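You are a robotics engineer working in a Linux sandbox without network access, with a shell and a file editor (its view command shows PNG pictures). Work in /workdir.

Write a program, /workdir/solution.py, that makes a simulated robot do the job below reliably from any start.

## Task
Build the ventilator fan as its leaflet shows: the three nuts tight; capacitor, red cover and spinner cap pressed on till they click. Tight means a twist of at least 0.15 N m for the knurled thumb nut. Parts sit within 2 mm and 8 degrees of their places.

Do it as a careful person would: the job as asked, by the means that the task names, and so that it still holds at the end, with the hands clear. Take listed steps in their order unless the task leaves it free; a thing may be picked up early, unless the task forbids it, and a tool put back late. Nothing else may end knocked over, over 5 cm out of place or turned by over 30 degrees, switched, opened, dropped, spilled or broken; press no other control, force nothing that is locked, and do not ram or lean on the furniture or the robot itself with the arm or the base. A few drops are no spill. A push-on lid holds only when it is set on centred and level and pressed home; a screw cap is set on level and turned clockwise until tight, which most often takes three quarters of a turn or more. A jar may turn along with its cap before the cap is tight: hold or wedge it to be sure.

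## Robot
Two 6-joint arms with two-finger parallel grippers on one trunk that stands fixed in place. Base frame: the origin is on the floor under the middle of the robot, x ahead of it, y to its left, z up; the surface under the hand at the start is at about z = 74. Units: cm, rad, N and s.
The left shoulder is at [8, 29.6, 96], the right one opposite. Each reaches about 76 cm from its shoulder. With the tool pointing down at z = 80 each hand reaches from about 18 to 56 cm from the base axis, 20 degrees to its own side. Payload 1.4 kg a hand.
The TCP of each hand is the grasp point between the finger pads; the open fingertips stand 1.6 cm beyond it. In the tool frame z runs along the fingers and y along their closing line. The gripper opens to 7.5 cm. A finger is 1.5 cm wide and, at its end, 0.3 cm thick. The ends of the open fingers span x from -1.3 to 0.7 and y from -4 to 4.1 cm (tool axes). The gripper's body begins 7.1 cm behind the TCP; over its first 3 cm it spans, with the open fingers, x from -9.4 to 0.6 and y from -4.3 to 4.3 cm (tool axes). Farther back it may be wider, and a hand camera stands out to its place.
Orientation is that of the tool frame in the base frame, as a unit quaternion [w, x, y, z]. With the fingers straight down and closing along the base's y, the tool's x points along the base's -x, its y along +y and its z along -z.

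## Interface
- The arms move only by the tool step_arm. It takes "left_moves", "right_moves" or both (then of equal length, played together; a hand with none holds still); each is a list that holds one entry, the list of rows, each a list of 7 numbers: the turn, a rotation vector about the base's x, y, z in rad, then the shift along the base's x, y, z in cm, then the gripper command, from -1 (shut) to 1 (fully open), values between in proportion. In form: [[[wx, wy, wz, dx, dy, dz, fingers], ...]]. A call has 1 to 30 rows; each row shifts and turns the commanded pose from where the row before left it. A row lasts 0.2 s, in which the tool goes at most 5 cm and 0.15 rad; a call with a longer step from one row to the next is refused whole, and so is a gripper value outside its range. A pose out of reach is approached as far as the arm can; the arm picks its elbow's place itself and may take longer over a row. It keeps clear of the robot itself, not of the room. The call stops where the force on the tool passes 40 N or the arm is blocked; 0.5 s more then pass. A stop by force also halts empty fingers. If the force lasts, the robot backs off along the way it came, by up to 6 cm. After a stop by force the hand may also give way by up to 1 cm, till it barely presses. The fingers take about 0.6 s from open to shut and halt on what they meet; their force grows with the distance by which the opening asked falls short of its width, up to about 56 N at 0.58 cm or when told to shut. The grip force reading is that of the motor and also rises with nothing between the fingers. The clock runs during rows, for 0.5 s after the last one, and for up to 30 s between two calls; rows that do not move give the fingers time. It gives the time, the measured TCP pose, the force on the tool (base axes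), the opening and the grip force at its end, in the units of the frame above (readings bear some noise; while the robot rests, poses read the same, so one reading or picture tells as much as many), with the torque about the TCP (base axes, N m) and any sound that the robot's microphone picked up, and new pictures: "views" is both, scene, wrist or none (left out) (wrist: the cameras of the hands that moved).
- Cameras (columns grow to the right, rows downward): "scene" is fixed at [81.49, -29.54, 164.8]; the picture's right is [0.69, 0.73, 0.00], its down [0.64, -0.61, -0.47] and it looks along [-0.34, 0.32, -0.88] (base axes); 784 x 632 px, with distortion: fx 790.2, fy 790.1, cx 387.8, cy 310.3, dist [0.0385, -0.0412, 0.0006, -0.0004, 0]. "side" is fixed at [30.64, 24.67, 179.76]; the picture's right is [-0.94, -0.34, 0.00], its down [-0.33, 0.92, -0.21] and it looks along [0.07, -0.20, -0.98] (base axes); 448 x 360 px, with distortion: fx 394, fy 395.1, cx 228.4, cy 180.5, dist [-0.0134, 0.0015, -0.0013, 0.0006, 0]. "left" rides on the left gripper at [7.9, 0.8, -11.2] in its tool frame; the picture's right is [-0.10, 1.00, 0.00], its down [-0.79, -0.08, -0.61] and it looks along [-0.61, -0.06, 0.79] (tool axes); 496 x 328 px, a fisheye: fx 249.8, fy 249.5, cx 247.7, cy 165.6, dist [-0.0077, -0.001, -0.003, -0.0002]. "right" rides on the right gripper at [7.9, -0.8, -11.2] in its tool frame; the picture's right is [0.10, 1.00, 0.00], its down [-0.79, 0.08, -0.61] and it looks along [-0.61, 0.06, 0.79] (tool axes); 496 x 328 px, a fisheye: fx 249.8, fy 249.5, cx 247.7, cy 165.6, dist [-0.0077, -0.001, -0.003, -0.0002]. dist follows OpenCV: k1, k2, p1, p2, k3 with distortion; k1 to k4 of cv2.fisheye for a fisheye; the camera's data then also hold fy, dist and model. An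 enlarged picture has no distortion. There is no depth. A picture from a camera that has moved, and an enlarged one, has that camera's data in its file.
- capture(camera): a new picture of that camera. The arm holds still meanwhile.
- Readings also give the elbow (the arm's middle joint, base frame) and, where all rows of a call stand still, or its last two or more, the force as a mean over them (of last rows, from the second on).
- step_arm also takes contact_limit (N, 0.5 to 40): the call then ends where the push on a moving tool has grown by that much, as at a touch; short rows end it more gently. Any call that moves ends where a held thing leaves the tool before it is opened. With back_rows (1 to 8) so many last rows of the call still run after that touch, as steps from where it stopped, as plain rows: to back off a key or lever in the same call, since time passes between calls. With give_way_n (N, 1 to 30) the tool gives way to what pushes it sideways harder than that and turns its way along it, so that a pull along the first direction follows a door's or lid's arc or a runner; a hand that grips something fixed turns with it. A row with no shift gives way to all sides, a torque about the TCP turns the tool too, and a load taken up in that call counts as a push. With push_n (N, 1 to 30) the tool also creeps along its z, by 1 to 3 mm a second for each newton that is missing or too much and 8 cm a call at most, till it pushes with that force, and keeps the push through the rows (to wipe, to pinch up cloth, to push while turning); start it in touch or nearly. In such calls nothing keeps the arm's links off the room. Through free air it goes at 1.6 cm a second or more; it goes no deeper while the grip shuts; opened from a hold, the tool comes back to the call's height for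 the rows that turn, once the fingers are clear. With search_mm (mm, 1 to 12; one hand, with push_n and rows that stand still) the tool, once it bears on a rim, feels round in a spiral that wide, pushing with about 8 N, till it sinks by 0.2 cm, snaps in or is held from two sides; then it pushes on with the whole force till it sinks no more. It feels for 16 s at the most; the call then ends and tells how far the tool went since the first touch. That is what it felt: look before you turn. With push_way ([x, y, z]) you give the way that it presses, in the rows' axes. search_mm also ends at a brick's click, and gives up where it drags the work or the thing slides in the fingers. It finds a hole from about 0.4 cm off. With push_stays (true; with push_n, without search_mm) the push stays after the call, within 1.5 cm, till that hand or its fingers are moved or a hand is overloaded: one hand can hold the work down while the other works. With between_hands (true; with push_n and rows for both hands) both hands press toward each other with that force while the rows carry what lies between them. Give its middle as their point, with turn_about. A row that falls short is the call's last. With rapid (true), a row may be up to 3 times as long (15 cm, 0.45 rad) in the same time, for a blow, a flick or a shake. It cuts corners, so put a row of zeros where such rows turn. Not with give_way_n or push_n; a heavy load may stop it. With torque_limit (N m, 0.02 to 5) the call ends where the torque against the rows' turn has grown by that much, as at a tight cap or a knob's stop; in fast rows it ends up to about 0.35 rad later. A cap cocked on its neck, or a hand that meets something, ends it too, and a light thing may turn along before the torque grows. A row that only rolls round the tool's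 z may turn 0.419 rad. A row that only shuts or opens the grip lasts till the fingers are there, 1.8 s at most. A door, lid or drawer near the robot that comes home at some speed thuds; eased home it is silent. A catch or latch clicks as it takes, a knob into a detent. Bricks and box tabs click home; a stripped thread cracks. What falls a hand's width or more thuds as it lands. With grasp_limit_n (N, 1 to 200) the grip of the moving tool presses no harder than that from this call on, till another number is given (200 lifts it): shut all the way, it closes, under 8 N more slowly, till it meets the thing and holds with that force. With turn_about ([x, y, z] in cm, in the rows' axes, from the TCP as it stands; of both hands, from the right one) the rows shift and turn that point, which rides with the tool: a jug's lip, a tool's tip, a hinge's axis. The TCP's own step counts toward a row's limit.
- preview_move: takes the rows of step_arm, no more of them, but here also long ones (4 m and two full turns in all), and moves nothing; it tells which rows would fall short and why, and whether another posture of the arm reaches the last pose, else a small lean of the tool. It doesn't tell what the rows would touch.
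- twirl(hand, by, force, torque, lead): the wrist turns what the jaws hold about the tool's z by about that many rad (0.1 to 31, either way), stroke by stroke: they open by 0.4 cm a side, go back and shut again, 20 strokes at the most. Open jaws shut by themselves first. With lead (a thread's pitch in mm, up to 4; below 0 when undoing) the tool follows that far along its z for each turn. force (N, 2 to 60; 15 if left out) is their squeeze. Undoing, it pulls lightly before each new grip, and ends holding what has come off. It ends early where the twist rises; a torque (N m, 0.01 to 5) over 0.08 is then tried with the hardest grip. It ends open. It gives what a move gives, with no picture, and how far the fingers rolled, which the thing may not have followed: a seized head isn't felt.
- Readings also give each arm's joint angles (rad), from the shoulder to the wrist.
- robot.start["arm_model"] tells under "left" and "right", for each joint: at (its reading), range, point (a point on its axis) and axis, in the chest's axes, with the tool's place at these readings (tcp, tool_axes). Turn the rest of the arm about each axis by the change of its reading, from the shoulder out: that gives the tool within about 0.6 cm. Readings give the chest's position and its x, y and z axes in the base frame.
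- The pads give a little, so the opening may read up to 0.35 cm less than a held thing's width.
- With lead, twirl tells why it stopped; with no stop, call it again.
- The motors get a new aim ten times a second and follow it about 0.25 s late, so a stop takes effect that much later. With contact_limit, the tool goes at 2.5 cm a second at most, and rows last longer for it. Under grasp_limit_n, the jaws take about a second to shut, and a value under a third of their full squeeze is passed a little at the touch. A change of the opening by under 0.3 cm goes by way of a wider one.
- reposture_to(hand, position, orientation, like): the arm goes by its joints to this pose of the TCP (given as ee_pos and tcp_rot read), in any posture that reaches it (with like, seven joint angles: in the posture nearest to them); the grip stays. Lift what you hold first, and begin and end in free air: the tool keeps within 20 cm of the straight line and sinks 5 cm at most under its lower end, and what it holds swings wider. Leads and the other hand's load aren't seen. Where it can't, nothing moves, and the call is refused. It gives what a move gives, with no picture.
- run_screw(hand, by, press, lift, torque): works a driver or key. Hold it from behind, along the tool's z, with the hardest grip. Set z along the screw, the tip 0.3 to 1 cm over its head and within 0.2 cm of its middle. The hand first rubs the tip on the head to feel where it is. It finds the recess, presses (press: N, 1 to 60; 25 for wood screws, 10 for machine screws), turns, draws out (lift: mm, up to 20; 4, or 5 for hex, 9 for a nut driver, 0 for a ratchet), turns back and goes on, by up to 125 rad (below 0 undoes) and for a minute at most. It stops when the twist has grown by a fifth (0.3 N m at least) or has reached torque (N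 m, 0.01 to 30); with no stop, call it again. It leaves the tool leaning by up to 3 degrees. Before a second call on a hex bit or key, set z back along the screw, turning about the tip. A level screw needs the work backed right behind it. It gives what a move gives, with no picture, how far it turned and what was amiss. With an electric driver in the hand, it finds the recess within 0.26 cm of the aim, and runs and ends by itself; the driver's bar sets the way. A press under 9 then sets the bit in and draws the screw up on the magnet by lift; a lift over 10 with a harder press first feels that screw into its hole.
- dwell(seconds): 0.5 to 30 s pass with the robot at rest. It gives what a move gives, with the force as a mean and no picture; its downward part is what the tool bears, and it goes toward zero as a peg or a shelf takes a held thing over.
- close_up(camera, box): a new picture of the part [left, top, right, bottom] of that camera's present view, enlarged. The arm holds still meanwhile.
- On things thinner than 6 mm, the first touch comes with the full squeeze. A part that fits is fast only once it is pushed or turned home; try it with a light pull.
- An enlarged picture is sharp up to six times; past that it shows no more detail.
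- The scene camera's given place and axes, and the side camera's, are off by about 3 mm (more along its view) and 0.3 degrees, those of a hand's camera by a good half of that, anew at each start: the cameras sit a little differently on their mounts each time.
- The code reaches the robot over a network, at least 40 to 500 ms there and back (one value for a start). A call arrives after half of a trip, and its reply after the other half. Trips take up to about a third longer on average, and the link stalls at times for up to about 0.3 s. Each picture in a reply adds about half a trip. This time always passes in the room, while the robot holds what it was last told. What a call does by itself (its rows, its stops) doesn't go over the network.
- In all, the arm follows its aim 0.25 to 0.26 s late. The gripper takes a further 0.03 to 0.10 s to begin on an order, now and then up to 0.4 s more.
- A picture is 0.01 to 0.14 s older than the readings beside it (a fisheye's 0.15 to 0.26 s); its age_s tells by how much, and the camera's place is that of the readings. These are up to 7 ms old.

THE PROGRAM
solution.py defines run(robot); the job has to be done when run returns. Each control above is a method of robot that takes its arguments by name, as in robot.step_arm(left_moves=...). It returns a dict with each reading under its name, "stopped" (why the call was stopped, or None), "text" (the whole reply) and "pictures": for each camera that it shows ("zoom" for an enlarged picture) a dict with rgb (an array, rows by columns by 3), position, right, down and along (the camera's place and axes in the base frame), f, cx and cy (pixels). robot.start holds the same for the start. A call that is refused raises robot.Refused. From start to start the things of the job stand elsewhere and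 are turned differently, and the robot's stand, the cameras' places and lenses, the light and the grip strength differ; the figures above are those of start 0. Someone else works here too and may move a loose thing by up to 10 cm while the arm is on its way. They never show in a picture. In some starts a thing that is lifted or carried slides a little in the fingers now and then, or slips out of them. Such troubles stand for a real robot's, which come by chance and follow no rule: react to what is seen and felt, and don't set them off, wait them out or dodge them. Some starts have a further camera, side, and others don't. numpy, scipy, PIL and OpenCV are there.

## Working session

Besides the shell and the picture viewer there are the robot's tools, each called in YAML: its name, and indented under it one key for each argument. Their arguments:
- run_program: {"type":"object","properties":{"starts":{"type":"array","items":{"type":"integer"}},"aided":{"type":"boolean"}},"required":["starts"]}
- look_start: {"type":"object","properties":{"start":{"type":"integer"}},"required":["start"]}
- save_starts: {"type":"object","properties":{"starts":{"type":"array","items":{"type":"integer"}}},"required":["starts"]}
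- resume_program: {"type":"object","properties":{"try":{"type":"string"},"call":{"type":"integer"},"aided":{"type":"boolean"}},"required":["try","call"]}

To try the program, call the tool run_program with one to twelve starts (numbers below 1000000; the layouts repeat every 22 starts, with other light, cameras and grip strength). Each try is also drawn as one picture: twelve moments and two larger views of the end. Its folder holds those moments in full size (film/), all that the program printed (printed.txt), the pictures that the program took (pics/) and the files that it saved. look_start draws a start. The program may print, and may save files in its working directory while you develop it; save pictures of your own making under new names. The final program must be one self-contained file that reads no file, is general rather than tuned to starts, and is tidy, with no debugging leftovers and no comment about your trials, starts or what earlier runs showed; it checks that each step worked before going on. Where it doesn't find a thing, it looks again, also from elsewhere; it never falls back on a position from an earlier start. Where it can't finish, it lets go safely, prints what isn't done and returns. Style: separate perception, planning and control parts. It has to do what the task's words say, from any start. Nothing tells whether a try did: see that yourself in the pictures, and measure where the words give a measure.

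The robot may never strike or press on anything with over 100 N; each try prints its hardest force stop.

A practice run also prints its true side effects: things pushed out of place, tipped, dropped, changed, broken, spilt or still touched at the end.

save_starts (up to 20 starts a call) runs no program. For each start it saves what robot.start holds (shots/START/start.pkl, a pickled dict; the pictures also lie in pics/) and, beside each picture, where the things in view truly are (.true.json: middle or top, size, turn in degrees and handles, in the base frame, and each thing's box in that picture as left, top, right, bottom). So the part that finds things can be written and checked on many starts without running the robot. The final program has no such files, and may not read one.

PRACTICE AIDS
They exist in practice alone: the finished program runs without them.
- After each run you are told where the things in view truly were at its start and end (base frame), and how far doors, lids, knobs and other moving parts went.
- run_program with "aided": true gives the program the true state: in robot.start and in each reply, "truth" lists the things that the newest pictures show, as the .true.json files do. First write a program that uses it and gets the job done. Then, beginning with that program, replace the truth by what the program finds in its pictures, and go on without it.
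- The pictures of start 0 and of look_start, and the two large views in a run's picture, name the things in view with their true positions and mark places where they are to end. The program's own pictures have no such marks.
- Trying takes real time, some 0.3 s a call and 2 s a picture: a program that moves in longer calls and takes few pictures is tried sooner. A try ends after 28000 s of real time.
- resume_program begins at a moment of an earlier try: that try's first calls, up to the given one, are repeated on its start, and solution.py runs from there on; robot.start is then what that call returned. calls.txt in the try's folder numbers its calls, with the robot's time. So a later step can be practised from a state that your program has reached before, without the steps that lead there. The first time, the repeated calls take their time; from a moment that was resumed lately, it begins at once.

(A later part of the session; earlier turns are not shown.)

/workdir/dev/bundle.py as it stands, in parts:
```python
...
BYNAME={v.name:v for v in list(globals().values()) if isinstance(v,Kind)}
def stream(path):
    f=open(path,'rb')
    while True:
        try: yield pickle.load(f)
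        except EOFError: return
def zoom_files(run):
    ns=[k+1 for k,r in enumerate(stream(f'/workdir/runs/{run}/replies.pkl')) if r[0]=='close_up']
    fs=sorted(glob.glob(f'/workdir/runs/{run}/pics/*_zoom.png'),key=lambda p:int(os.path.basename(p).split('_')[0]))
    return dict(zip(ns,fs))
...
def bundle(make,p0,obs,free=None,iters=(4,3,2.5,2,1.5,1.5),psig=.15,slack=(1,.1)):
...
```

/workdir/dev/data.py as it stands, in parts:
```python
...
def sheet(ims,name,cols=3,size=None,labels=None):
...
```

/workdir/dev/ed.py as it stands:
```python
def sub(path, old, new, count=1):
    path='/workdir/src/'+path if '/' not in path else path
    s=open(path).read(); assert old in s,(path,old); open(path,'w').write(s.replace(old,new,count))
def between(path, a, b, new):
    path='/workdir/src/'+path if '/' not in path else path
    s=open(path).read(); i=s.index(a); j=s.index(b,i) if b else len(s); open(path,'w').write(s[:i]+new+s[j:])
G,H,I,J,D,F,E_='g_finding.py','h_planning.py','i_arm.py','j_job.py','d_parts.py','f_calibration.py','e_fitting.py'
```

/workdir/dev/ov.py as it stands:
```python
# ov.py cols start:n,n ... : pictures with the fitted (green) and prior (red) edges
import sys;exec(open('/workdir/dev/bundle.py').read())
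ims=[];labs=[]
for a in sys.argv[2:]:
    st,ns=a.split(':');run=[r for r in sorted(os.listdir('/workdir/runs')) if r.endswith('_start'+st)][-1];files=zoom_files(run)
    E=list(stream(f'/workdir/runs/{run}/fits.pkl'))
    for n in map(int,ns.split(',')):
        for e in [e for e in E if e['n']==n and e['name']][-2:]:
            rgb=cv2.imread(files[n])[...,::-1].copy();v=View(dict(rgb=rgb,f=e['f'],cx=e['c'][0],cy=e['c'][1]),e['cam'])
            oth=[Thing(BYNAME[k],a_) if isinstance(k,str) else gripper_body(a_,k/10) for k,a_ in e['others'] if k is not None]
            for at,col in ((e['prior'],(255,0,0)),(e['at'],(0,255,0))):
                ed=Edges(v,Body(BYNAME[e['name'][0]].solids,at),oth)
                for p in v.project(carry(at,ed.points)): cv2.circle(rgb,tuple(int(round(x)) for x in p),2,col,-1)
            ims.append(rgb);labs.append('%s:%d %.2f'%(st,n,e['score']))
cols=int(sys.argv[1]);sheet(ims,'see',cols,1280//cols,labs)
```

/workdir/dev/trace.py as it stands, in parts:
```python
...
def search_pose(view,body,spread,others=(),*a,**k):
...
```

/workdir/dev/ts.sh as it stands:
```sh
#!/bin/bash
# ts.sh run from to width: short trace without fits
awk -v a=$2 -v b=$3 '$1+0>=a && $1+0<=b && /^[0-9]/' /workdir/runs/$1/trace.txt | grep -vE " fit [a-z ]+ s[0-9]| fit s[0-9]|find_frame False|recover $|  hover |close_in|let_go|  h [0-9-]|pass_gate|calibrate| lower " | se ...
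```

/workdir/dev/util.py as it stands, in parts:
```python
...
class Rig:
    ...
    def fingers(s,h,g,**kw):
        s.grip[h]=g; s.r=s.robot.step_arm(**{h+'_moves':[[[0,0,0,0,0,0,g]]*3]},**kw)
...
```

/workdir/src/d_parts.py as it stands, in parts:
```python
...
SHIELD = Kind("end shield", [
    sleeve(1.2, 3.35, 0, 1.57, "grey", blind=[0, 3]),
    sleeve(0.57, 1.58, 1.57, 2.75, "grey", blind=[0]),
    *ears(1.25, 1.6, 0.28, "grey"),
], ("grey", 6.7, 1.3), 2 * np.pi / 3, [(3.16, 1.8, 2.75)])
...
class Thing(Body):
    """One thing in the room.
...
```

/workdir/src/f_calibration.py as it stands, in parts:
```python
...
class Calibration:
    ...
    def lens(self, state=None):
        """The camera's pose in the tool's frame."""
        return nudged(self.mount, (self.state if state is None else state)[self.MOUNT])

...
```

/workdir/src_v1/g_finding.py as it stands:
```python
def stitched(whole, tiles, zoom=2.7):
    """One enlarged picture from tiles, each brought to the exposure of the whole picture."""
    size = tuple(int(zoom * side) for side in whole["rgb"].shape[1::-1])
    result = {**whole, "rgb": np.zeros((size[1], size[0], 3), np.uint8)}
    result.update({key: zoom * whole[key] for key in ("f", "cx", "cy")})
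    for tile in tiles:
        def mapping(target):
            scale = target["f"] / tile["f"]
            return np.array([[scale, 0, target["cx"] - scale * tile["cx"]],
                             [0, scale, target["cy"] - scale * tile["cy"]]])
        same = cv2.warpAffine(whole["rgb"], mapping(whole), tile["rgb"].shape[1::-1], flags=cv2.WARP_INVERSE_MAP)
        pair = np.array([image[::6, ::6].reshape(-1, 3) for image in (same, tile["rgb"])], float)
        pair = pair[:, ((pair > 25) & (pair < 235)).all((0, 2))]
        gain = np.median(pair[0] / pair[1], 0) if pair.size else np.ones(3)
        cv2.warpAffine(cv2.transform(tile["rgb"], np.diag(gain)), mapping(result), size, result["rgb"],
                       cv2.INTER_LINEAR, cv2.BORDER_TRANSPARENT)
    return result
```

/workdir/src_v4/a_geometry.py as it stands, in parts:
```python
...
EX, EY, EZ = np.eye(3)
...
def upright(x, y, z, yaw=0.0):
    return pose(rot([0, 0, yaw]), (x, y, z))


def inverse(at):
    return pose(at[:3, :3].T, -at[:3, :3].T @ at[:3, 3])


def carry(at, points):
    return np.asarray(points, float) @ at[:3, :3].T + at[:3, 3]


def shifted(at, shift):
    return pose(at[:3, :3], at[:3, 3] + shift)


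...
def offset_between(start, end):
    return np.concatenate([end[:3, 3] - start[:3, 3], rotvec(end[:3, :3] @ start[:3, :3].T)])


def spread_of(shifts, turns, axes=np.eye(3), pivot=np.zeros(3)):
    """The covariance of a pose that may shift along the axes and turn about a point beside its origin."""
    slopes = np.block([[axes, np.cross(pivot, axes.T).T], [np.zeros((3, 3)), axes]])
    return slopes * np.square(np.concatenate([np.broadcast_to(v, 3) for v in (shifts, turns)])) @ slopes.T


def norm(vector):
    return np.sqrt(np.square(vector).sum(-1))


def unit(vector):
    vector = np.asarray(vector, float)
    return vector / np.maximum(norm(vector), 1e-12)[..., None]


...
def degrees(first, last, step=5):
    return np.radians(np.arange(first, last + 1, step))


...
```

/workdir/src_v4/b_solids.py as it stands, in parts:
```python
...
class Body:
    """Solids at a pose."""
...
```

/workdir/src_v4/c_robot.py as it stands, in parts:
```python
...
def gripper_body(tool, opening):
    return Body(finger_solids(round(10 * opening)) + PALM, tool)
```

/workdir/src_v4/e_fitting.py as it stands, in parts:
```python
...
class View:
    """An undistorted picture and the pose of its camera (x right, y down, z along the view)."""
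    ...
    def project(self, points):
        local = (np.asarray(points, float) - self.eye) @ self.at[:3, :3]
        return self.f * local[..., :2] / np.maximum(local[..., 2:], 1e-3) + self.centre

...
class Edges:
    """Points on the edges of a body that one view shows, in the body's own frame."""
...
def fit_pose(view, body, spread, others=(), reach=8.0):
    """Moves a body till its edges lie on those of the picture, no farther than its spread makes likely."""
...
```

View /workdir/v/see.jpg

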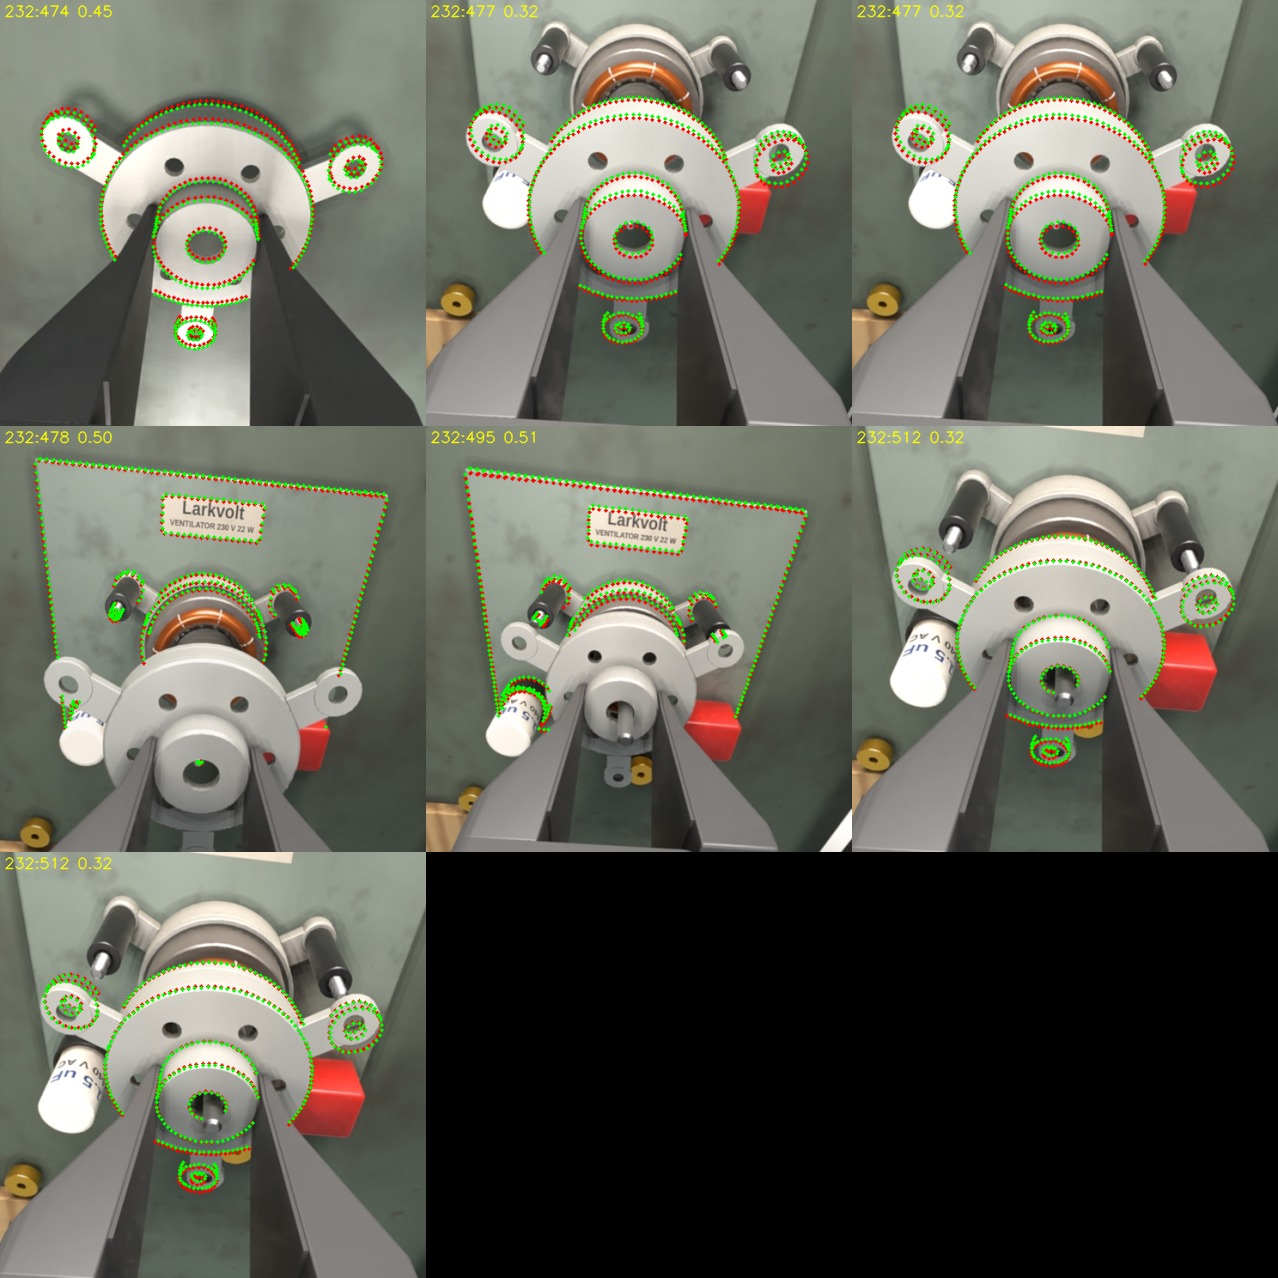

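```bash
cd /workdir && cp -r src src_v5 && grep -n -A12 "^def spread_of" src/a_geometry.py && python - <<'E'
exec(open('dev/ed.py').read())
between(F,'def locate_held(',None,'''def fit_held(view, thing, expected, tool, across, others):
    """Fits a thing that should lie so in the fingers. It may be off by across towards one of them.

    A picture tells little about depth, so the thing is taken to lie a little off across the line of sight
    or, if that does not match, to have slid up or down. A round thing may also have spun about its axis.
    """
    pinch, closing = carry(tool, EZ), tool[:3, 1]
    spins = [0, -0.07, 0.07] if thing.kind.period and np.isscalar(thing.kind.bands[0][0]) else [0]
    best = None
    for slide, swing_ in ((0.15 * unit(np.cross(closing, pinch - view.eye)), 0.06), (0.6 * EZ, 0.2)):
        spread = spread_of([0.03, across, 0.03], [0.01, swing_, 0.01 + max(spins)], tool[:3, :3], pinch - expected[:3, 3])
        spread[:3, :3] += np.outer(slide, slide)
        fits = [search_pose(view, Body(thing.solids, expected @ upright(0, 0, 0, spin)), spread, others) for spin in spins]
        fit = max(fits, key=lambda fit: fit.score)
        if best is None or fit.score > 1.25 * best.score:
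            best = fit
        if best.score > 0.35:
            break
    return best


def locate_held(calibration, shot, thing, hold, centre, opening, others):
    """The tool's pose in the frame of the thing that it holds; None if the picture does not show it.

    centre is a point of the thing that lies midway between the fingers. The shaded side of a white thing
    looks like a finger, so such a thing is taken to lie where others did.
    """
    picture, q = shot
    tool, white = calibration.tool(q), thing.kind.patch[0] == "white"
    off_middle = np.median(calibration.midlines or 0) - carry(inverse(hold), centre)[1]
    expected = shifted(tool @ inverse(hold), off_middle * tool[:3, 1])
    fit = fit_held(View(picture, tool @ calibration.lens()), thing, expected, tool,
                   0.003 if white and calibration.midlines else 0.1, [gripper_body(tool, opening), *others])
    if fit.score > 0.3 and not white:
        calibration.midlines.append(carry(inverse(tool) @ fit.at, centre)[1])
    return inverse(fit.at) @ tool if fit.score > 0.17 else None


''')
E
cat > dev/theld.py <<'E'
import sys,re;exec(open('/workdir/dev/bundle.py').read())
import collections
S=collections.defaultdict(list)
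for run in sorted(r for r in os.listdir('runs') if r.startswith(sys.argv[1])):
    L=open(f'runs/{run}/trace.txt').read();held={int(x) for x in re.findall(r'(?m)^(\d+) \d+ +held',L)};E=list(stream(f'runs/{run}/fits.pkl'));files=zoom_files(run)
    for n in sorted({e['n'] for e in E}):
        es=[e for e in E if e['n']==n and e['name'] and e['others'] and isinstance(e['others'][0][0],int)]
        if not es: continue
        e=es[0];tool=e['others'][0][1];sp=tool[:3,:3].T@e['spread'][3:,3:]@tool[:3,:3]
        if not(abs(sp[1,1]-.0036)<1e-5 and abs(sp[0,0]-1e-4)<1e-6): continue
        e=es[-1] if es[-1]['score']>1.25*es[0]['score'] else es[0];k=BYNAME[e['name'][0]]
        if n not in held and k not in(SHIELD,): continue
        v=View(dict(rgb=cv2.imread(files[n])[...,::-1].copy(),f=e['f'],cx=e['c'][0],cy=e['c'][1]),e['cam'])
        oth=[Thing(BYNAME[a],b) if isinstance(a,str) else gripper_body(b,a/10) for a,b in e['others'] if a is not None]
        across=.003 if (tool[:3,1]@es[0]['spread'][:3,:3]@tool[:3,1])<.005 else .1
        f=fit_held(v,Thing(k,e['prior']),e['prior'],tool,across,oth)
        p=carry(inverse(e['prior'])@tool,EZ);a=carry(e['prior'],p);b=carry(f.at,p);d=(b-a)@tool[:3,:3];r=np.degrees(offset_between(e['prior'],f.at)[3:]@tool[:3,:3])
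        S[k.name].append([e['score'],f.score,*d,*r])
        if norm(d)>.3 or abs(r).max()>3 or f.score<.8*e['score'] or f.score<.22: print(run[-3:],n,'take' if n in held else '    ','%-13s'%k.name,'s%.2f>%.2f'%(e['score'],f.score),'d',d,'r',r.round(1))
for k,v in S.items():
    v=np.array(v);print('%-14s n%2d'%(k,len(v)),'mean',v.mean(0),'sd',v.std(0)[2:])
E
export OPENBLAS_NUM_THREADS=1; time python dev/theld.py 016
```

```text
78:def spread_of(shifts, turns, axes=np.eye(3), pivot=np.zeros(3)):
79-    """The covariance of a pose that may shift along the axes and turn about a point beside its origin."""
80-    slopes = np.block([[axes, np.cross(pivot, axes.T).T], [np.zeros((3, 3)), axes]])
81-    return slopes * np.square(np.concatenate([np.broadcast_to(v, 3) for v in (shifts, turns)])) @ slopes.T
82-
83-
84-def norm(vector):
85-    return np.sqrt(np.square(vector).sum(-1))
86-
87-
88-def unit(vector):
89-    vector = np.asarray(vector, float)
90-    return vector / np.maximum(norm(vector), 1e-12)[..., None]
221 68 take nut           s0.40>0.30 d [-0.05  0.04 -0.04] r [-0. -2. -0.]
221 190 take red cover     s0.62>0.48 d [0.02 0.   0.01] r [-0.1 -0.7  0.1]
221 428 take rotor         s0.37>0.36 d [-0.01  0.03  1.39] r [-0.1  2.9  0. ]
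221 579 take end shield    s0.44>0.31 d [-0.15  0.01 -0.09] r [-0.1  0.9 -0.9]
222 432 take nylon spacer  s0.28>0.21 d [-0.02 -0.01 -0.12] r [ 0.1  4.1 -2.8]
222 944 take spinner cap   s0.37>0.24 d [-0.06  0.01  0.02] r [-0.5 -2.7  1.8]
223 130 take capacitor     s0.43>0.36 d [0.22 0.04 0.22] r [0.2 8.9 0.1]
224 113 take fuse carrier  s0.41>0.13 d [-0.22  0.04  0.09] r [ -2.4 -13.6   5.1]
224 434 take bearing       s0.39>0.35 d [-0.26  0.01 -0.17] r [ 0.  1. -0.]
230 787 take spinner cap   s0.30>0.24 d [ 0.06 -0.01 -0.01] r [ 0.1  3.1 -2. ]
232 135 take capacitor     s0.23>0.47 d [0.15 0.   0.07] r [ 1.4 -2.3  3.5]
232 477      end shield    s0.32>0.47 d [ 0.07 -0.01  0.06] r [ 0.2 -0.8 -3.2]
232 494      end shield    s0.31>0.46 d [-0.01  0.02 -0.03] r [-0.1 -0.3 -3.3]
232 501      end shield    s0.30>0.42 d [-0.03 -0.   -0.01] r [-0.2  7.  -3.4]
232 512      end shield    s0.32>0.45 d [-0.01  0.01 -0.01] r [-0.1  1.5 -3.3]
232 525      end shield    s0.31>0.46 d [ 0. -0. -0.] r [-0.5  0.4 -3.4]
232 538      end shield    s0.31>0.44 d [0.01 0.   0.  ] r [-0.1  0.5 -3.2]
232 551      end shield    s0.32>0.45 d [ 0.   -0.02 -0.  ] r [-0.7  0.8 -3.5]
232 563      end shield    s0.32>0.46 d [ 0. -0. -0.] r [-0.8  1.1 -3.7]
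232 575      end shield    s0.32>0.45 d [ 0.01 -0.01  0.  ] r [-0.8  0.4 -3.8]
232 585      end shield    s0.31>0.45 d [ 0.01 -0.01  0.  ] r [-0.7 -1.  -4.1]
232 598      end shield    s0.31>0.44 d [-0. -0.  0.] r [-0.9  2.3 -4.2]
232 610      end shield    s0.32>0.45 d [ 0.01 -0.    0.  ] r [-1.2  1.2 -4.3]
232 623      end shield    s0.27>0.36 d [ 0.11 -0.02  0.08] r [-1.2  0.3 -7.3]
232 637 take end shield    s0.30>0.48 d [ 0.05 -0.02  0.02] r [ 0.2  0.2 -8.3]
233 194 take red cover     s0.63>0.49 d [-0.06 -0.02 -0.05] r [-0.  -1.2  0.1]
bearing        n26 mean [ 0.42  0.41 -0.04  0.01 -0.03 -0.   -0.18 -0.01] sd [0.09 0.03 0.06 0.08 0.96 0.04]
frame          n11 mean [ 0.45  0.45 -0.04  0.01 -0.03 -0.06 -0.67 -0.24] sd [0.09 0.04 0.05 0.23 0.91 0.38]
capacitor      n19 mean [ 0.46  0.46 -0.02  0.01 -0.01 -0.03 -0.01  0.2 ] sd [0.08 0.03 0.07 0.46 2.25 0.78]
fuse carrier   n21 mean [ 0.47  0.44 -0.03  0.01 -0.01 -0.19 -0.8   0.28] sd [0.08 0.03 0.05 0.66 3.02 1.17]
red cover      n15 mean [ 0.58  0.54 -0.03  0.01 -0.03  0.06  0.81 -0.04] sd [0.08 0.03 0.05 0.15 1.47 0.22]
tube           n44 mean [ 0.42  0.41 -0.04  0.01 -0.02 -0.01  0.15 -0.01] sd [0.07 0.03 0.04 0.2  0.73 0.04]
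stator         n10 mean [ 0.4   0.38 -0.07  0.   -0.03  0.08 -0.68  0.  ] sd [0.07 0.02 0.05 0.11 0.43 0.01]
rotor          n 9 mean [ 0.41  0.4  -0.02  0.01  0.14 -0.09  0.64  0.  ] sd [0.06 0.01 0.44 0.12 0.88 0.03]
nylon spacer   n11 mean [ 0.33  0.32 -0.03  0.    0.01 -0.24 -0.35 -0.22] sd [0.07 0.01 0.08 0.56 1.67 0.93]
end shield     n33 mean [ 0.4   0.45 -0.   -0.   -0.   -0.19  0.4  -1.8 ] sd [0.05 0.01 0.04 0.41 1.33 2.31]
nut            n29 mean [ 0.35  0.35 -0.05  0.01 -0.03  0.02 -0.11 -0.01] sd [0.07 0.03 0.05 0.04 0.88 0.02]
collar         n11 mean [ 0.45  0.41 -0.    0.01  0.   -0.02  0.22  0.  ] sd [0.06 0.02 0.03 0.03 1.66 0.01]
propeller      n16 mean [ 0.44  0.44 -0.03 -0.01 -0.02  0.08 -0.05 -0.21] sd [0.06 0.02 0.04 0.07 0.31 0.34]
spinner cap    n12 mean [ 0.43  0.4  -0.07  0.   -0.04 -0.02  0.04  0.01] sd [0.08 0.01 0.06 0.3  1.53 0.93]
real	0m19.250s
user	0m18.744s
sys	0m0.443s
```

```bash
cd /workdir && python - <<'E'
exec(open('/workdir/dev/bundle.py').read())
ims=[]
for run,n in (('016_start224',113),('016_start231',200),('016_start222',432),('016_start222',944)):
    files=zoom_files(run);e=[e for e in stream(f'runs/{run}/fits.pkl') if e['n']==n][0]
    rgb=cv2.imread(files[n])[...,::-1].copy();v=View(dict(rgb=rgb,f=e['f'],cx=e['c'][0],cy=e['c'][1]),e['cam'])
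    oth=[Thing(BYNAME[k],a_) if isinstance(k,str) else gripper_body(a_,k/10) for k,a_ in e['others'] if k is not None]
    rgb=np.clip(255*(rgb/255.)**.7,0,255).astype(np.uint8)
    ed=Edges(v,Body(BYNAME[e['name'][0]].solids,e['prior']),oth)
    for p in v.project(carry(e['prior'],ed.points)): cv2.circle(rgb,tuple(int(round(x)) for x in p),1,(255,0,0),-1)
    for s in oth[0].solids[:]:
        try:
            for p in v.project(carry(oth[0].at,s.corners)): cv2.circle(rgb,tuple(int(round(x)) for x in p),3,(0,255,255),-1)
        except Exception: pass
    ims.append(rgb);print(rgb.shape)
sheet(ims,'see',2,600)
E
```

```text
(496, 496, 3)
(496, 496, 3)
(496, 496, 3)
(496, 496, 3)
```

View /workdir/v/see.jpg

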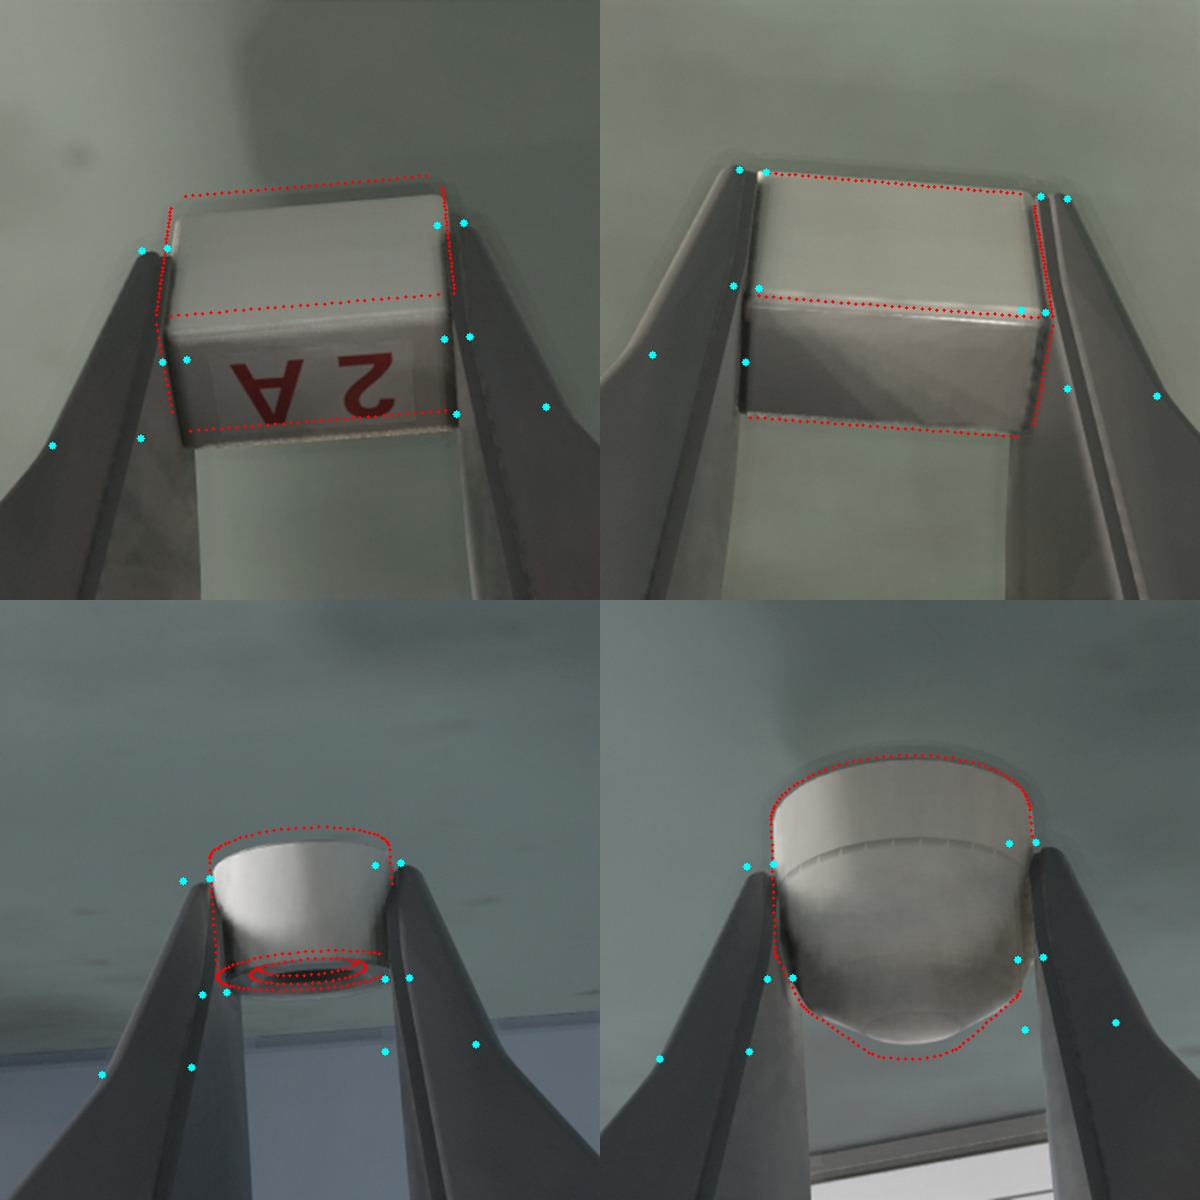

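```bash
cd /workdir && python - <<'E'
exec(open('dev/ed.py').read())
between(F,'    best = None\n    for slide, swing_','def locate_held(','''    best = None
    for slide, swivel in ((0.15 * unit(np.cross(closing, pinch - view.eye)), 0.06), (0.5 * EZ, 0.2)):
        spread = spread_of([0.03, across, 0.03], [0.01, swivel, 0.01 + max(spins)], tool[:3, :3],
                           pinch - expected[:3, 3])
        spread[:3, :3] += np.outer(slide, slide)
        starts = [shifted(expected, part * slide) @ upright(0, 0, 0, spin)
                  for part in np.linspace(-2.5, 2.5, 9) for spin in spins]
        fits = [fit_pose(view, Body(thing.solids, start), spread, others) for start in starts]
        fit = max(fits, key=lambda fit: fit.score)
        if best is None or fit.score > 1.25 * best.score:
            best = fit
        if best.score > 0.35:
            break
    return best


''')
E
export OPENBLAS_NUM_THREADS=1; time python dev/theld.py 016 | grep -v "232 5\|232 6"
```

```text
221 68 take nut           s0.40>0.30 d [-0.05  0.04 -0.04] r [-0.  -1.9 -0. ]
221 190 take red cover     s0.62>0.47 d [0.02 0.   0.01] r [-0.1 -0.6  0.1]
221 428 take rotor         s0.37>0.39 d [-0.01  0.    1.44] r [-0.5  2.5  0. ]
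221 579 take end shield    s0.44>0.31 d [-0.15  0.01 -0.09] r [-0.2  1.  -1. ]
222 432 take nylon spacer  s0.28>0.24 d [-0.07  0.   -0.04] r [-0.   3.2  0. ]
222 944 take spinner cap   s0.37>0.29 d [-0.04  0.   -0.02] r [-0.2 -0.9  0.2]
223 130 take capacitor     s0.43>0.24 d [0.05 0.05 0.03] r [0.  0.2 0. ]
224 434 take bearing       s0.39>0.35 d [-0.26  0.01 -0.17] r [0. 1. 0.]
225 794 take collar        s0.50>0.40 d [-0.06  0.02 -0.03] r [ 0.   1.9 -0. ]
225 866 take spinner cap   s0.35>0.26 d [-0.17  0.   -0.11] r [ 0.  0. -0.]
225 883 take spinner cap   s0.51>0.45 d [0.05 0.   0.04] r [-0.1 -4.1  0. ]
230 420 take bearing       s0.49>0.38 d [-0.04  0.02 -0.02] r [-0.   2.3  0. ]
231 305 take red cover     s0.49>0.38 d [-0.06 -0.06 -0.04] r [-0.1 -1.6 -0.2]
232 180 take fuse carrier  s0.41>0.27 d [0. 0. 0.] r [ 0.2 -2.6  0.3]
232 477      end shield    s0.32>0.47 d [ 0.07 -0.01  0.06] r [ 0.2 -0.8 -3.2]
232 494      end shield    s0.31>0.46 d [-0.01  0.02 -0.02] r [-0.  -0.3 -3.3]
233 194 take red cover     s0.63>0.49 d [-0.06 -0.02 -0.05] r [-0.  -1.1  0.1]
234 193 take red cover     s0.57>0.56 d [-0.18 -0.   -0.1 ] r [ 0.1 -5.5 -0.1]
239 184 take fuse carrier  s0.53>0.37 d [0.04 0.   0.02] r [0.  1.4 0.1]
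bearing        n26 mean [ 0.42  0.41 -0.04  0.01 -0.03 -0.   -0.15 -0.01] sd [0.09 0.02 0.06 0.08 1.09 0.04]
frame          n11 mean [ 0.45  0.45 -0.03  0.01 -0.03 -0.03 -0.66 -0.25] sd [0.09 0.04 0.05 0.22 0.93 0.4 ]
capacitor      n19 mean [ 0.46  0.44 -0.03  0.01 -0.02 -0.13 -0.45 -0.01] sd [0.06 0.03 0.04 0.28 0.67 0.15]
fuse carrier   n21 mean [ 0.47  0.45 -0.02  0.01 -0.01  0.03 -0.45  0.01] sd [0.07 0.02 0.05 0.19 1.3  0.17]
red cover      n15 mean [ 0.58  0.54 -0.04  0.   -0.03  0.07  0.12 -0.04] sd [0.08 0.03 0.05 0.15 2.02 0.22]
tube           n44 mean [ 0.42  0.41 -0.04  0.01 -0.02 -0.03  0.11 -0.01] sd [0.07 0.02 0.04 0.2  0.72 0.04]
stator         n10 mean [ 0.4   0.38 -0.07  0.   -0.03  0.09 -0.76  0.  ] sd [0.07 0.02 0.05 0.1  0.34 0.  ]
rotor          n 9 mean [ 0.41  0.41 -0.03  0.01  0.14 -0.15  0.88  0.  ] sd [0.06 0.01 0.46 0.16 0.72 0.03]
nylon spacer   n11 mean [ 0.33  0.32 -0.01  0.   -0.01 -0.02 -0.86  0.01] sd [0.07 0.   0.04 0.03 1.35 0.01]
end shield     n33 mean [ 0.4   0.45 -0.   -0.   -0.   -0.15  0.39 -1.79] sd [0.06 0.01 0.04 0.39 1.35 2.31]
nut            n29 mean [ 0.35  0.35 -0.05  0.01 -0.03  0.02 -0.15 -0.  ] sd [0.07 0.03 0.05 0.04 0.98 0.02]
collar         n11 mean [ 0.45  0.41 -0.    0.01  0.   -0.    0.66  0.  ] sd [0.06 0.02 0.03 0.02 1.51 0.01]
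propeller      n16 mean [ 0.44  0.44 -0.03 -0.01 -0.02  0.08 -0.05 -0.21] sd [0.06 0.01 0.04 0.07 0.28 0.34]
spinner cap    n12 mean [ 0.43  0.41 -0.06  0.   -0.04 -0.01 -0.33  0.  ] sd [0.07 0.   0.05 0.08 1.44 0.05]
real	0m39.071s
user	0m38.171s
sys	0m0.892s
```

```bash
cd /workdir && python - <<'E'
exec(open('dev/ed.py').read())
between(F,'def fit_held(','def locate_held(','''def fit_held(view, thing, expected, tool, across, others):
    """Fits a thing that should lie so in the fingers. It may be off by across towards one of them.

    It may lie a little off across the line of sight or, if that does not match, have slid up or down.
    A round thing may have spun about its axis. The faint edges of a white thing tell little about depth.
    """
    kind, pinch = thing.kind, carry(tool, EZ)
    depth, swivel = (0.04, 0.025) if kind.patch[0] == "white" else (0.12, 0.06)
    spins = [0, -0.07, 0.07] if kind.period and np.isscalar(kind.bands[0][0]) else [0]
    best = None
    for slide, swivel in ((0.15 * unit(np.cross(tool[:3, 1], pinch - view.eye)), swivel), (0.5 * EZ, 0.2)):
        spread = spread_of([depth, across, depth], [0.01, swivel, 0.01 + max(spins)], tool[:3, :3],
                           pinch - expected[:3, 3])
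        spread[:3, :3] += np.outer(slide, slide)
        starts = [shifted(expected, part * slide) @ upright(0, 0, 0, spin)
                  for part in np.linspace(-2.5, 2.5, 9) for spin in spins]
        fit = max((fit_pose(view, Body(thing.solids, start), spread, others) for start in starts),
                  key=lambda fit: fit.score)
        if best is None or fit.score > 1.25 * best.score:
            best = fit
        if best.score > 0.35:
            break
    return best


''')
E
export OPENBLAS_NUM_THREADS=1; time python dev/theld.py 016 | grep -v "232 5\|232 6"; grep -n "def fit_pose" -A3 src/e_fitting.py >/dev/null; dev/ts.sh 016_start231 150 300 120 | head -70
```

```text
221 68 take nut           s0.40>0.30 d [-0.04  0.04 -0.06] r [-0.1 -1.7 -0. ]
221 428 take rotor         s0.37>0.44 d [0.09 0.01 1.4 ] r [-0.4  1.   0. ]
222 432 take nylon spacer  s0.28>0.22 d [-0.09  0.   -0.06] r [-0.   0.1  0. ]
223 130 take capacitor     s0.43>0.31 d [-0.2   0.06 -0.11] r [ 0.  -7.4  0. ]
224 434 take bearing       s0.39>0.37 d [-0.31  0.02 -0.1 ] r [0.  0.4 0. ]
225 866 take spinner cap   s0.35>0.26 d [-0.17  0.   -0.11] r [ 0.  0. -0.]
225 883 take spinner cap   s0.51>0.39 d [0.03 0.   0.03] r [-0.2 -0.4 -0. ]
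231 264 take fuse carrier  s0.49>0.39 d [ 0.09 -0.    0.06] r [ 0.1  0.1 -0.2]
232 180 take fuse carrier  s0.41>0.27 d [-0.35  0.   -0.22] r [ 0.2 -0.5  0.8]
232 394 take nylon spacer  s0.30>0.24 d [-0.06  0.   -0.04] r [-0.  -0.3  0. ]
232 477      end shield    s0.32>0.48 d [ 0.06 -0.01  0.08] r [ 0.2 -0.7 -3.2]
232 494      end shield    s0.31>0.47 d [ 0.01  0.01 -0.07] r [-0.1 -0.2 -3.3]
239 60 take spinner cap   s0.61>0.48 d [-0.    0.02 -0.01] r [-0.   0.3  0. ]
239 184 take fuse carrier  s0.53>0.36 d [0.05 0.   0.02] r [0.  0.6 0.1]
bearing        n26 mean [ 0.42  0.42 -0.05  0.01 -0.02  0.   -0.31 -0.01] sd [0.1  0.03 0.06 0.07 0.82 0.05]
frame          n11 mean [ 0.45  0.46 -0.03  0.01 -0.05 -0.04 -0.67 -0.23] sd [0.09 0.04 0.06 0.22 0.89 0.39]
capacitor      n19 mean [ 0.46  0.45 -0.04  0.01 -0.02 -0.13 -0.74 -0.02] sd [0.07 0.03 0.05 0.28 1.66 0.15]
fuse carrier   n21 mean [ 0.47  0.44 -0.04  0.01 -0.02  0.01 -0.06  0.04] sd [0.1  0.02 0.06 0.19 0.56 0.23]
red cover      n15 mean [ 0.58  0.57 -0.02  0.01 -0.07  0.09  0.72 -0.04] sd [0.08 0.03 0.07 0.14 1.11 0.21]
tube           n44 mean [ 0.42  0.41 -0.04  0.01 -0.02 -0.03  0.11 -0.01] sd [0.07 0.02 0.05 0.2  0.69 0.04]
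stator         n10 mean [ 0.4   0.4  -0.07  0.01 -0.03  0.07 -0.79  0.  ] sd [0.07 0.02 0.07 0.09 0.27 0.  ]
rotor          n 9 mean [ 0.41  0.42 -0.01  0.01  0.11 -0.15  0.61  0.  ] sd [0.06 0.01 0.46 0.16 0.43 0.03]
nylon spacer   n11 mean [ 0.33  0.31 -0.02  0.   -0.01 -0.03 -0.44  0.01] sd [0.07 0.   0.04 0.05 0.35 0.01]
end shield     n33 mean [ 0.4   0.46 -0.   -0.    0.   -0.16  0.39 -1.8 ] sd [0.06 0.01 0.05 0.42 1.37 2.33]
nut            n29 mean [ 0.35  0.35 -0.05  0.01 -0.02  0.01 -0.08 -0.  ] sd [0.07 0.03 0.05 0.04 0.91 0.02]
collar         n11 mean [ 0.45  0.44 -0.03  0.01  0.05  0.    1.05  0.  ] sd [0.08 0.02 0.04 0.03 1.02 0.01]
propeller      n16 mean [ 0.44  0.44 -0.03 -0.01 -0.02  0.09 -0.09 -0.3 ] sd [0.07 0.01 0.05 0.07 0.29 0.44]
spinner cap    n12 mean [ 0.43  0.4  -0.06  0.   -0.04 -0.02 -0.08 -0.  ] sd [0.07 0.01 0.05 0.1  0.21 0.06]
155 held w2.31 [0.05 0.04 0.17 0.01 0. 0. ]
155 put_down R [44. -42.5 73.94]
163 reconsider carrier[44.1 -42.5 73.9]
166 search R [44.08 -42.51 74.95] 5.26 [fuse carrier] -> [carrier[43.9 -42.4 76. ] T178]
166 take Tipping R carrier[43.9 -42.4 76. ] T178 cost 1.2 tilt35 w1.1 o2.7
168 SETBACK no good grip on the fuse carrier
169 fit step:fuse carrier
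169 take Moving R carrier[43.8 -42.4 75.9] T178 cost 1.4 tilt0 w2.3 o3.9
177 held w2.31 [-0. -0.09 0.1 0.01 -0. -0. ]
177 put_down R [43.98 -42.48 76.02]
187 take Tipping R carrier[44. -42.5 76. ] T178 cost 1.2 tilt35 w1.1 o2.7
189 SETBACK no good grip on the fuse carrier
190 fit step:fuse carrier
190 take Moving R carrier[43.9 -42.6 75.9] T178 cost 1.4 tilt0 w2.3 o3.9
198 held w2.30 [-0. -0.12 -0.02 0.01 -0. -0. ]
198 put_down R [43.99 -42.48 76.02]
206 reconsider carrier[44. -42.5 76. ] T178
209 search R [44. -42.5 75.02] 5.26 [fuse carrier] -> [carrier[47. -43.3 74.5] T89]
209 reconsider carrier[47. -43.3 74.5] T89
212 search R [46.08 -43.06 74.53] 5.26 [fuse carrier] -> [carrier[47. -43.3 74.5] T89]
212 take Errand R carrier[47. -43.3 74.5] T89 cost 2.2 tilt54 w2.4 o4.0
214 SETBACK no good grip on the fuse carrier
215 fit step:fuse carrier
215 take Moving R carrier[47. -43.4 74.6] T90 cost 1.9 tilt0 w2.3 o3.9
222 held w2.31 [0.06 -0.09 0.01 -0. -0. 0. ]
222 put_down R [44.26 -43.46 74.64]
231 take Errand R carrier[44.2 -43.8 74.6] T90 cost 2.2 tilt35 w2.4 o4.0
244 held w2.29 [0.05 -0.05 -0.11 0.01 0. -0.01]
244 put_down R [44. -42.5 73.94]
252 reconsider carrier[44. -42.5 73.9]
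255 search R [44.04 -42.54 74.93] 5.26 [fuse carrier] -> [carrier[43.6 -42.3 73.9]]
255 take Fitting R carrier[43.6 -42.3 73.9] cost 1.4 tilt0 w2.4 o4.0
264 held w2.29 [0.05 -0. -0.12 0.04 -0. -0. ]
264 set_in Fitting R carrier[43.2 -42.4 75.2] cost 1.4 tilt0 w2.4 o4.0
272 wiggle 6
273 wiggle 9
284 misfit -> 0.44 0.06
284 press_home 0.44 6
290 push 6 3.00
292 z 79.08 F [-1.4, -0.5, 6.2]
296 misfit -> 0.07 0.09
296 secure -> True
296 DONE fuse carrier cpu 68
296 fit step:red cover
296 take Fitting R cover[54.6 -25.3 73.9] cost 0.6 tilt0 w3.9 o5.5
real	0m38.709s
user	0m37.779s
sys	0m0.920s
```

```bash
cd /workdir && cat dev/st.py; ls runs/016_start231/*.pkl | tr '\n' ' '; sed -n 1,30p dev/plan1.py; python dev/ov.py 4 232:180 223:130 221:68 222:432
```

```text
exec(open('/workdir/dev/bundle.py').read())
def state(run,tag):
    path=glob.glob('/workdir/runs/%s/state_%s_*.pkl'%(run,tag))[0]
    K=BYNAME
    class U(pickle.Unpickler):
        def persistent_load(self,p): return None if p[0] in('none','robot') else globals()[p[1]] if p[0]=='class' else K[p[1]] if p[0]=='kind' else K[p[1]].solids
    job=Job.__new__(Job);job.__dict__=U(open(path,'rb')).load();return job
def topview(room,name='a',extra=(),s=12):
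    im=np.full((100*s,70*s,3),255,np.uint8)
    P=lambda p:np.round(np.stack([(p[:,0]-15)*s,(52-p[:,1])*s],1)).astype(np.int32)
    for t in list(room.things)+list(extra):
        o=t.outline();o=o[o[:,2]<TABLE+12] if getattr(t,'kind',None) is LEAFLET else o
        cv2.polylines(im,[cv2.convexHull(P(o))],True,(0,0,0) if isinstance(t,Thing) else (255,0,0),1)
        if isinstance(t,Thing): cv2.putText(im,t.kind.name.split()[-1][:4],tuple(P(t.middle[None])[0].tolist()),0,.4,(0,0,255),1)
    cv2.line(im,(0,int((52-room.left)*s)),(70*s,int((52-room.left)*s)),(0,150,0))
    return im
runs/016_start231/fits.pkl runs/016_start231/replies.pkl runs/016_start231/state_f_81.pkl runs/016_start231/state_p_41.pkl runs/016_start231/state_r_168.pkl runs/016_start231/state_r_189.pkl runs/016_start231/state_r_214.pkl runs/016_start231/state_s0_106.pkl runs/016_start231/state_s10_564.pkl runs/016_start231/state_s11_593.pkl runs/016_start231/state_s12_672.pkl runs/016_start231/state_s13_743.pkl runs/016_start231/state_s14_844.pkl runs/016_start231/state_s15_872.pkl runs/016_start231/state_s16_915.pkl runs/016_start231/state_s17_943.pkl runs/016_start231/state_s1_296.pkl runs/016_start231/state_s2_326.pkl runs/016_start231/state_s3_352.pkl runs/016_start231/state_s4_379.pkl runs/016_start231/state_s5_423.pkl runs/016_start231/state_s6_444.pkl runs/016_start231/state_s7_480.pkl runs/016_start231/state_s8_508.pkl runs/016_start231/state_s9_534.pkl exec(open('/workdir/dev/mock.py').read().split("if __name__")[0])
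def setup(k):
    R=Mock(k);job=Job(R);R.job=job;job.room.things=layout(k);job.room.left=job.room.of_kind(BOARD)[0].middle[1]+26.3
    job.room.frame.at=upright(33,0,74,yaw_of(job.room.frame.at));return job
def tell(e,t0=None):
    print(type(e).__name__,e.arm.side,e.thing.kind.name,e.thing.middle.round(1),'cost %.1f'%e.cost,'tilt %d'%np.degrees(angle_between(e.grip.tool[:3,2],-EZ)) if e.grip else '', '%.1fs'%(time.process_time()-t0) if t0 else '',flush=True)
if __name__=='__main__':
    job=setup(int(sys.argv[1]));room=job.room;step=[s for s in job.steps if sys.argv[2] in s.kind.name][0]
    for th in room.loose(step.kind):
      for arm in job.arms:
        for e in ways_on(room,arm,th,step,job.arms)+[Raking(room,arm,th,job.arms)]:
            t0=time.process_time();tell(e.plan(),t0)
```

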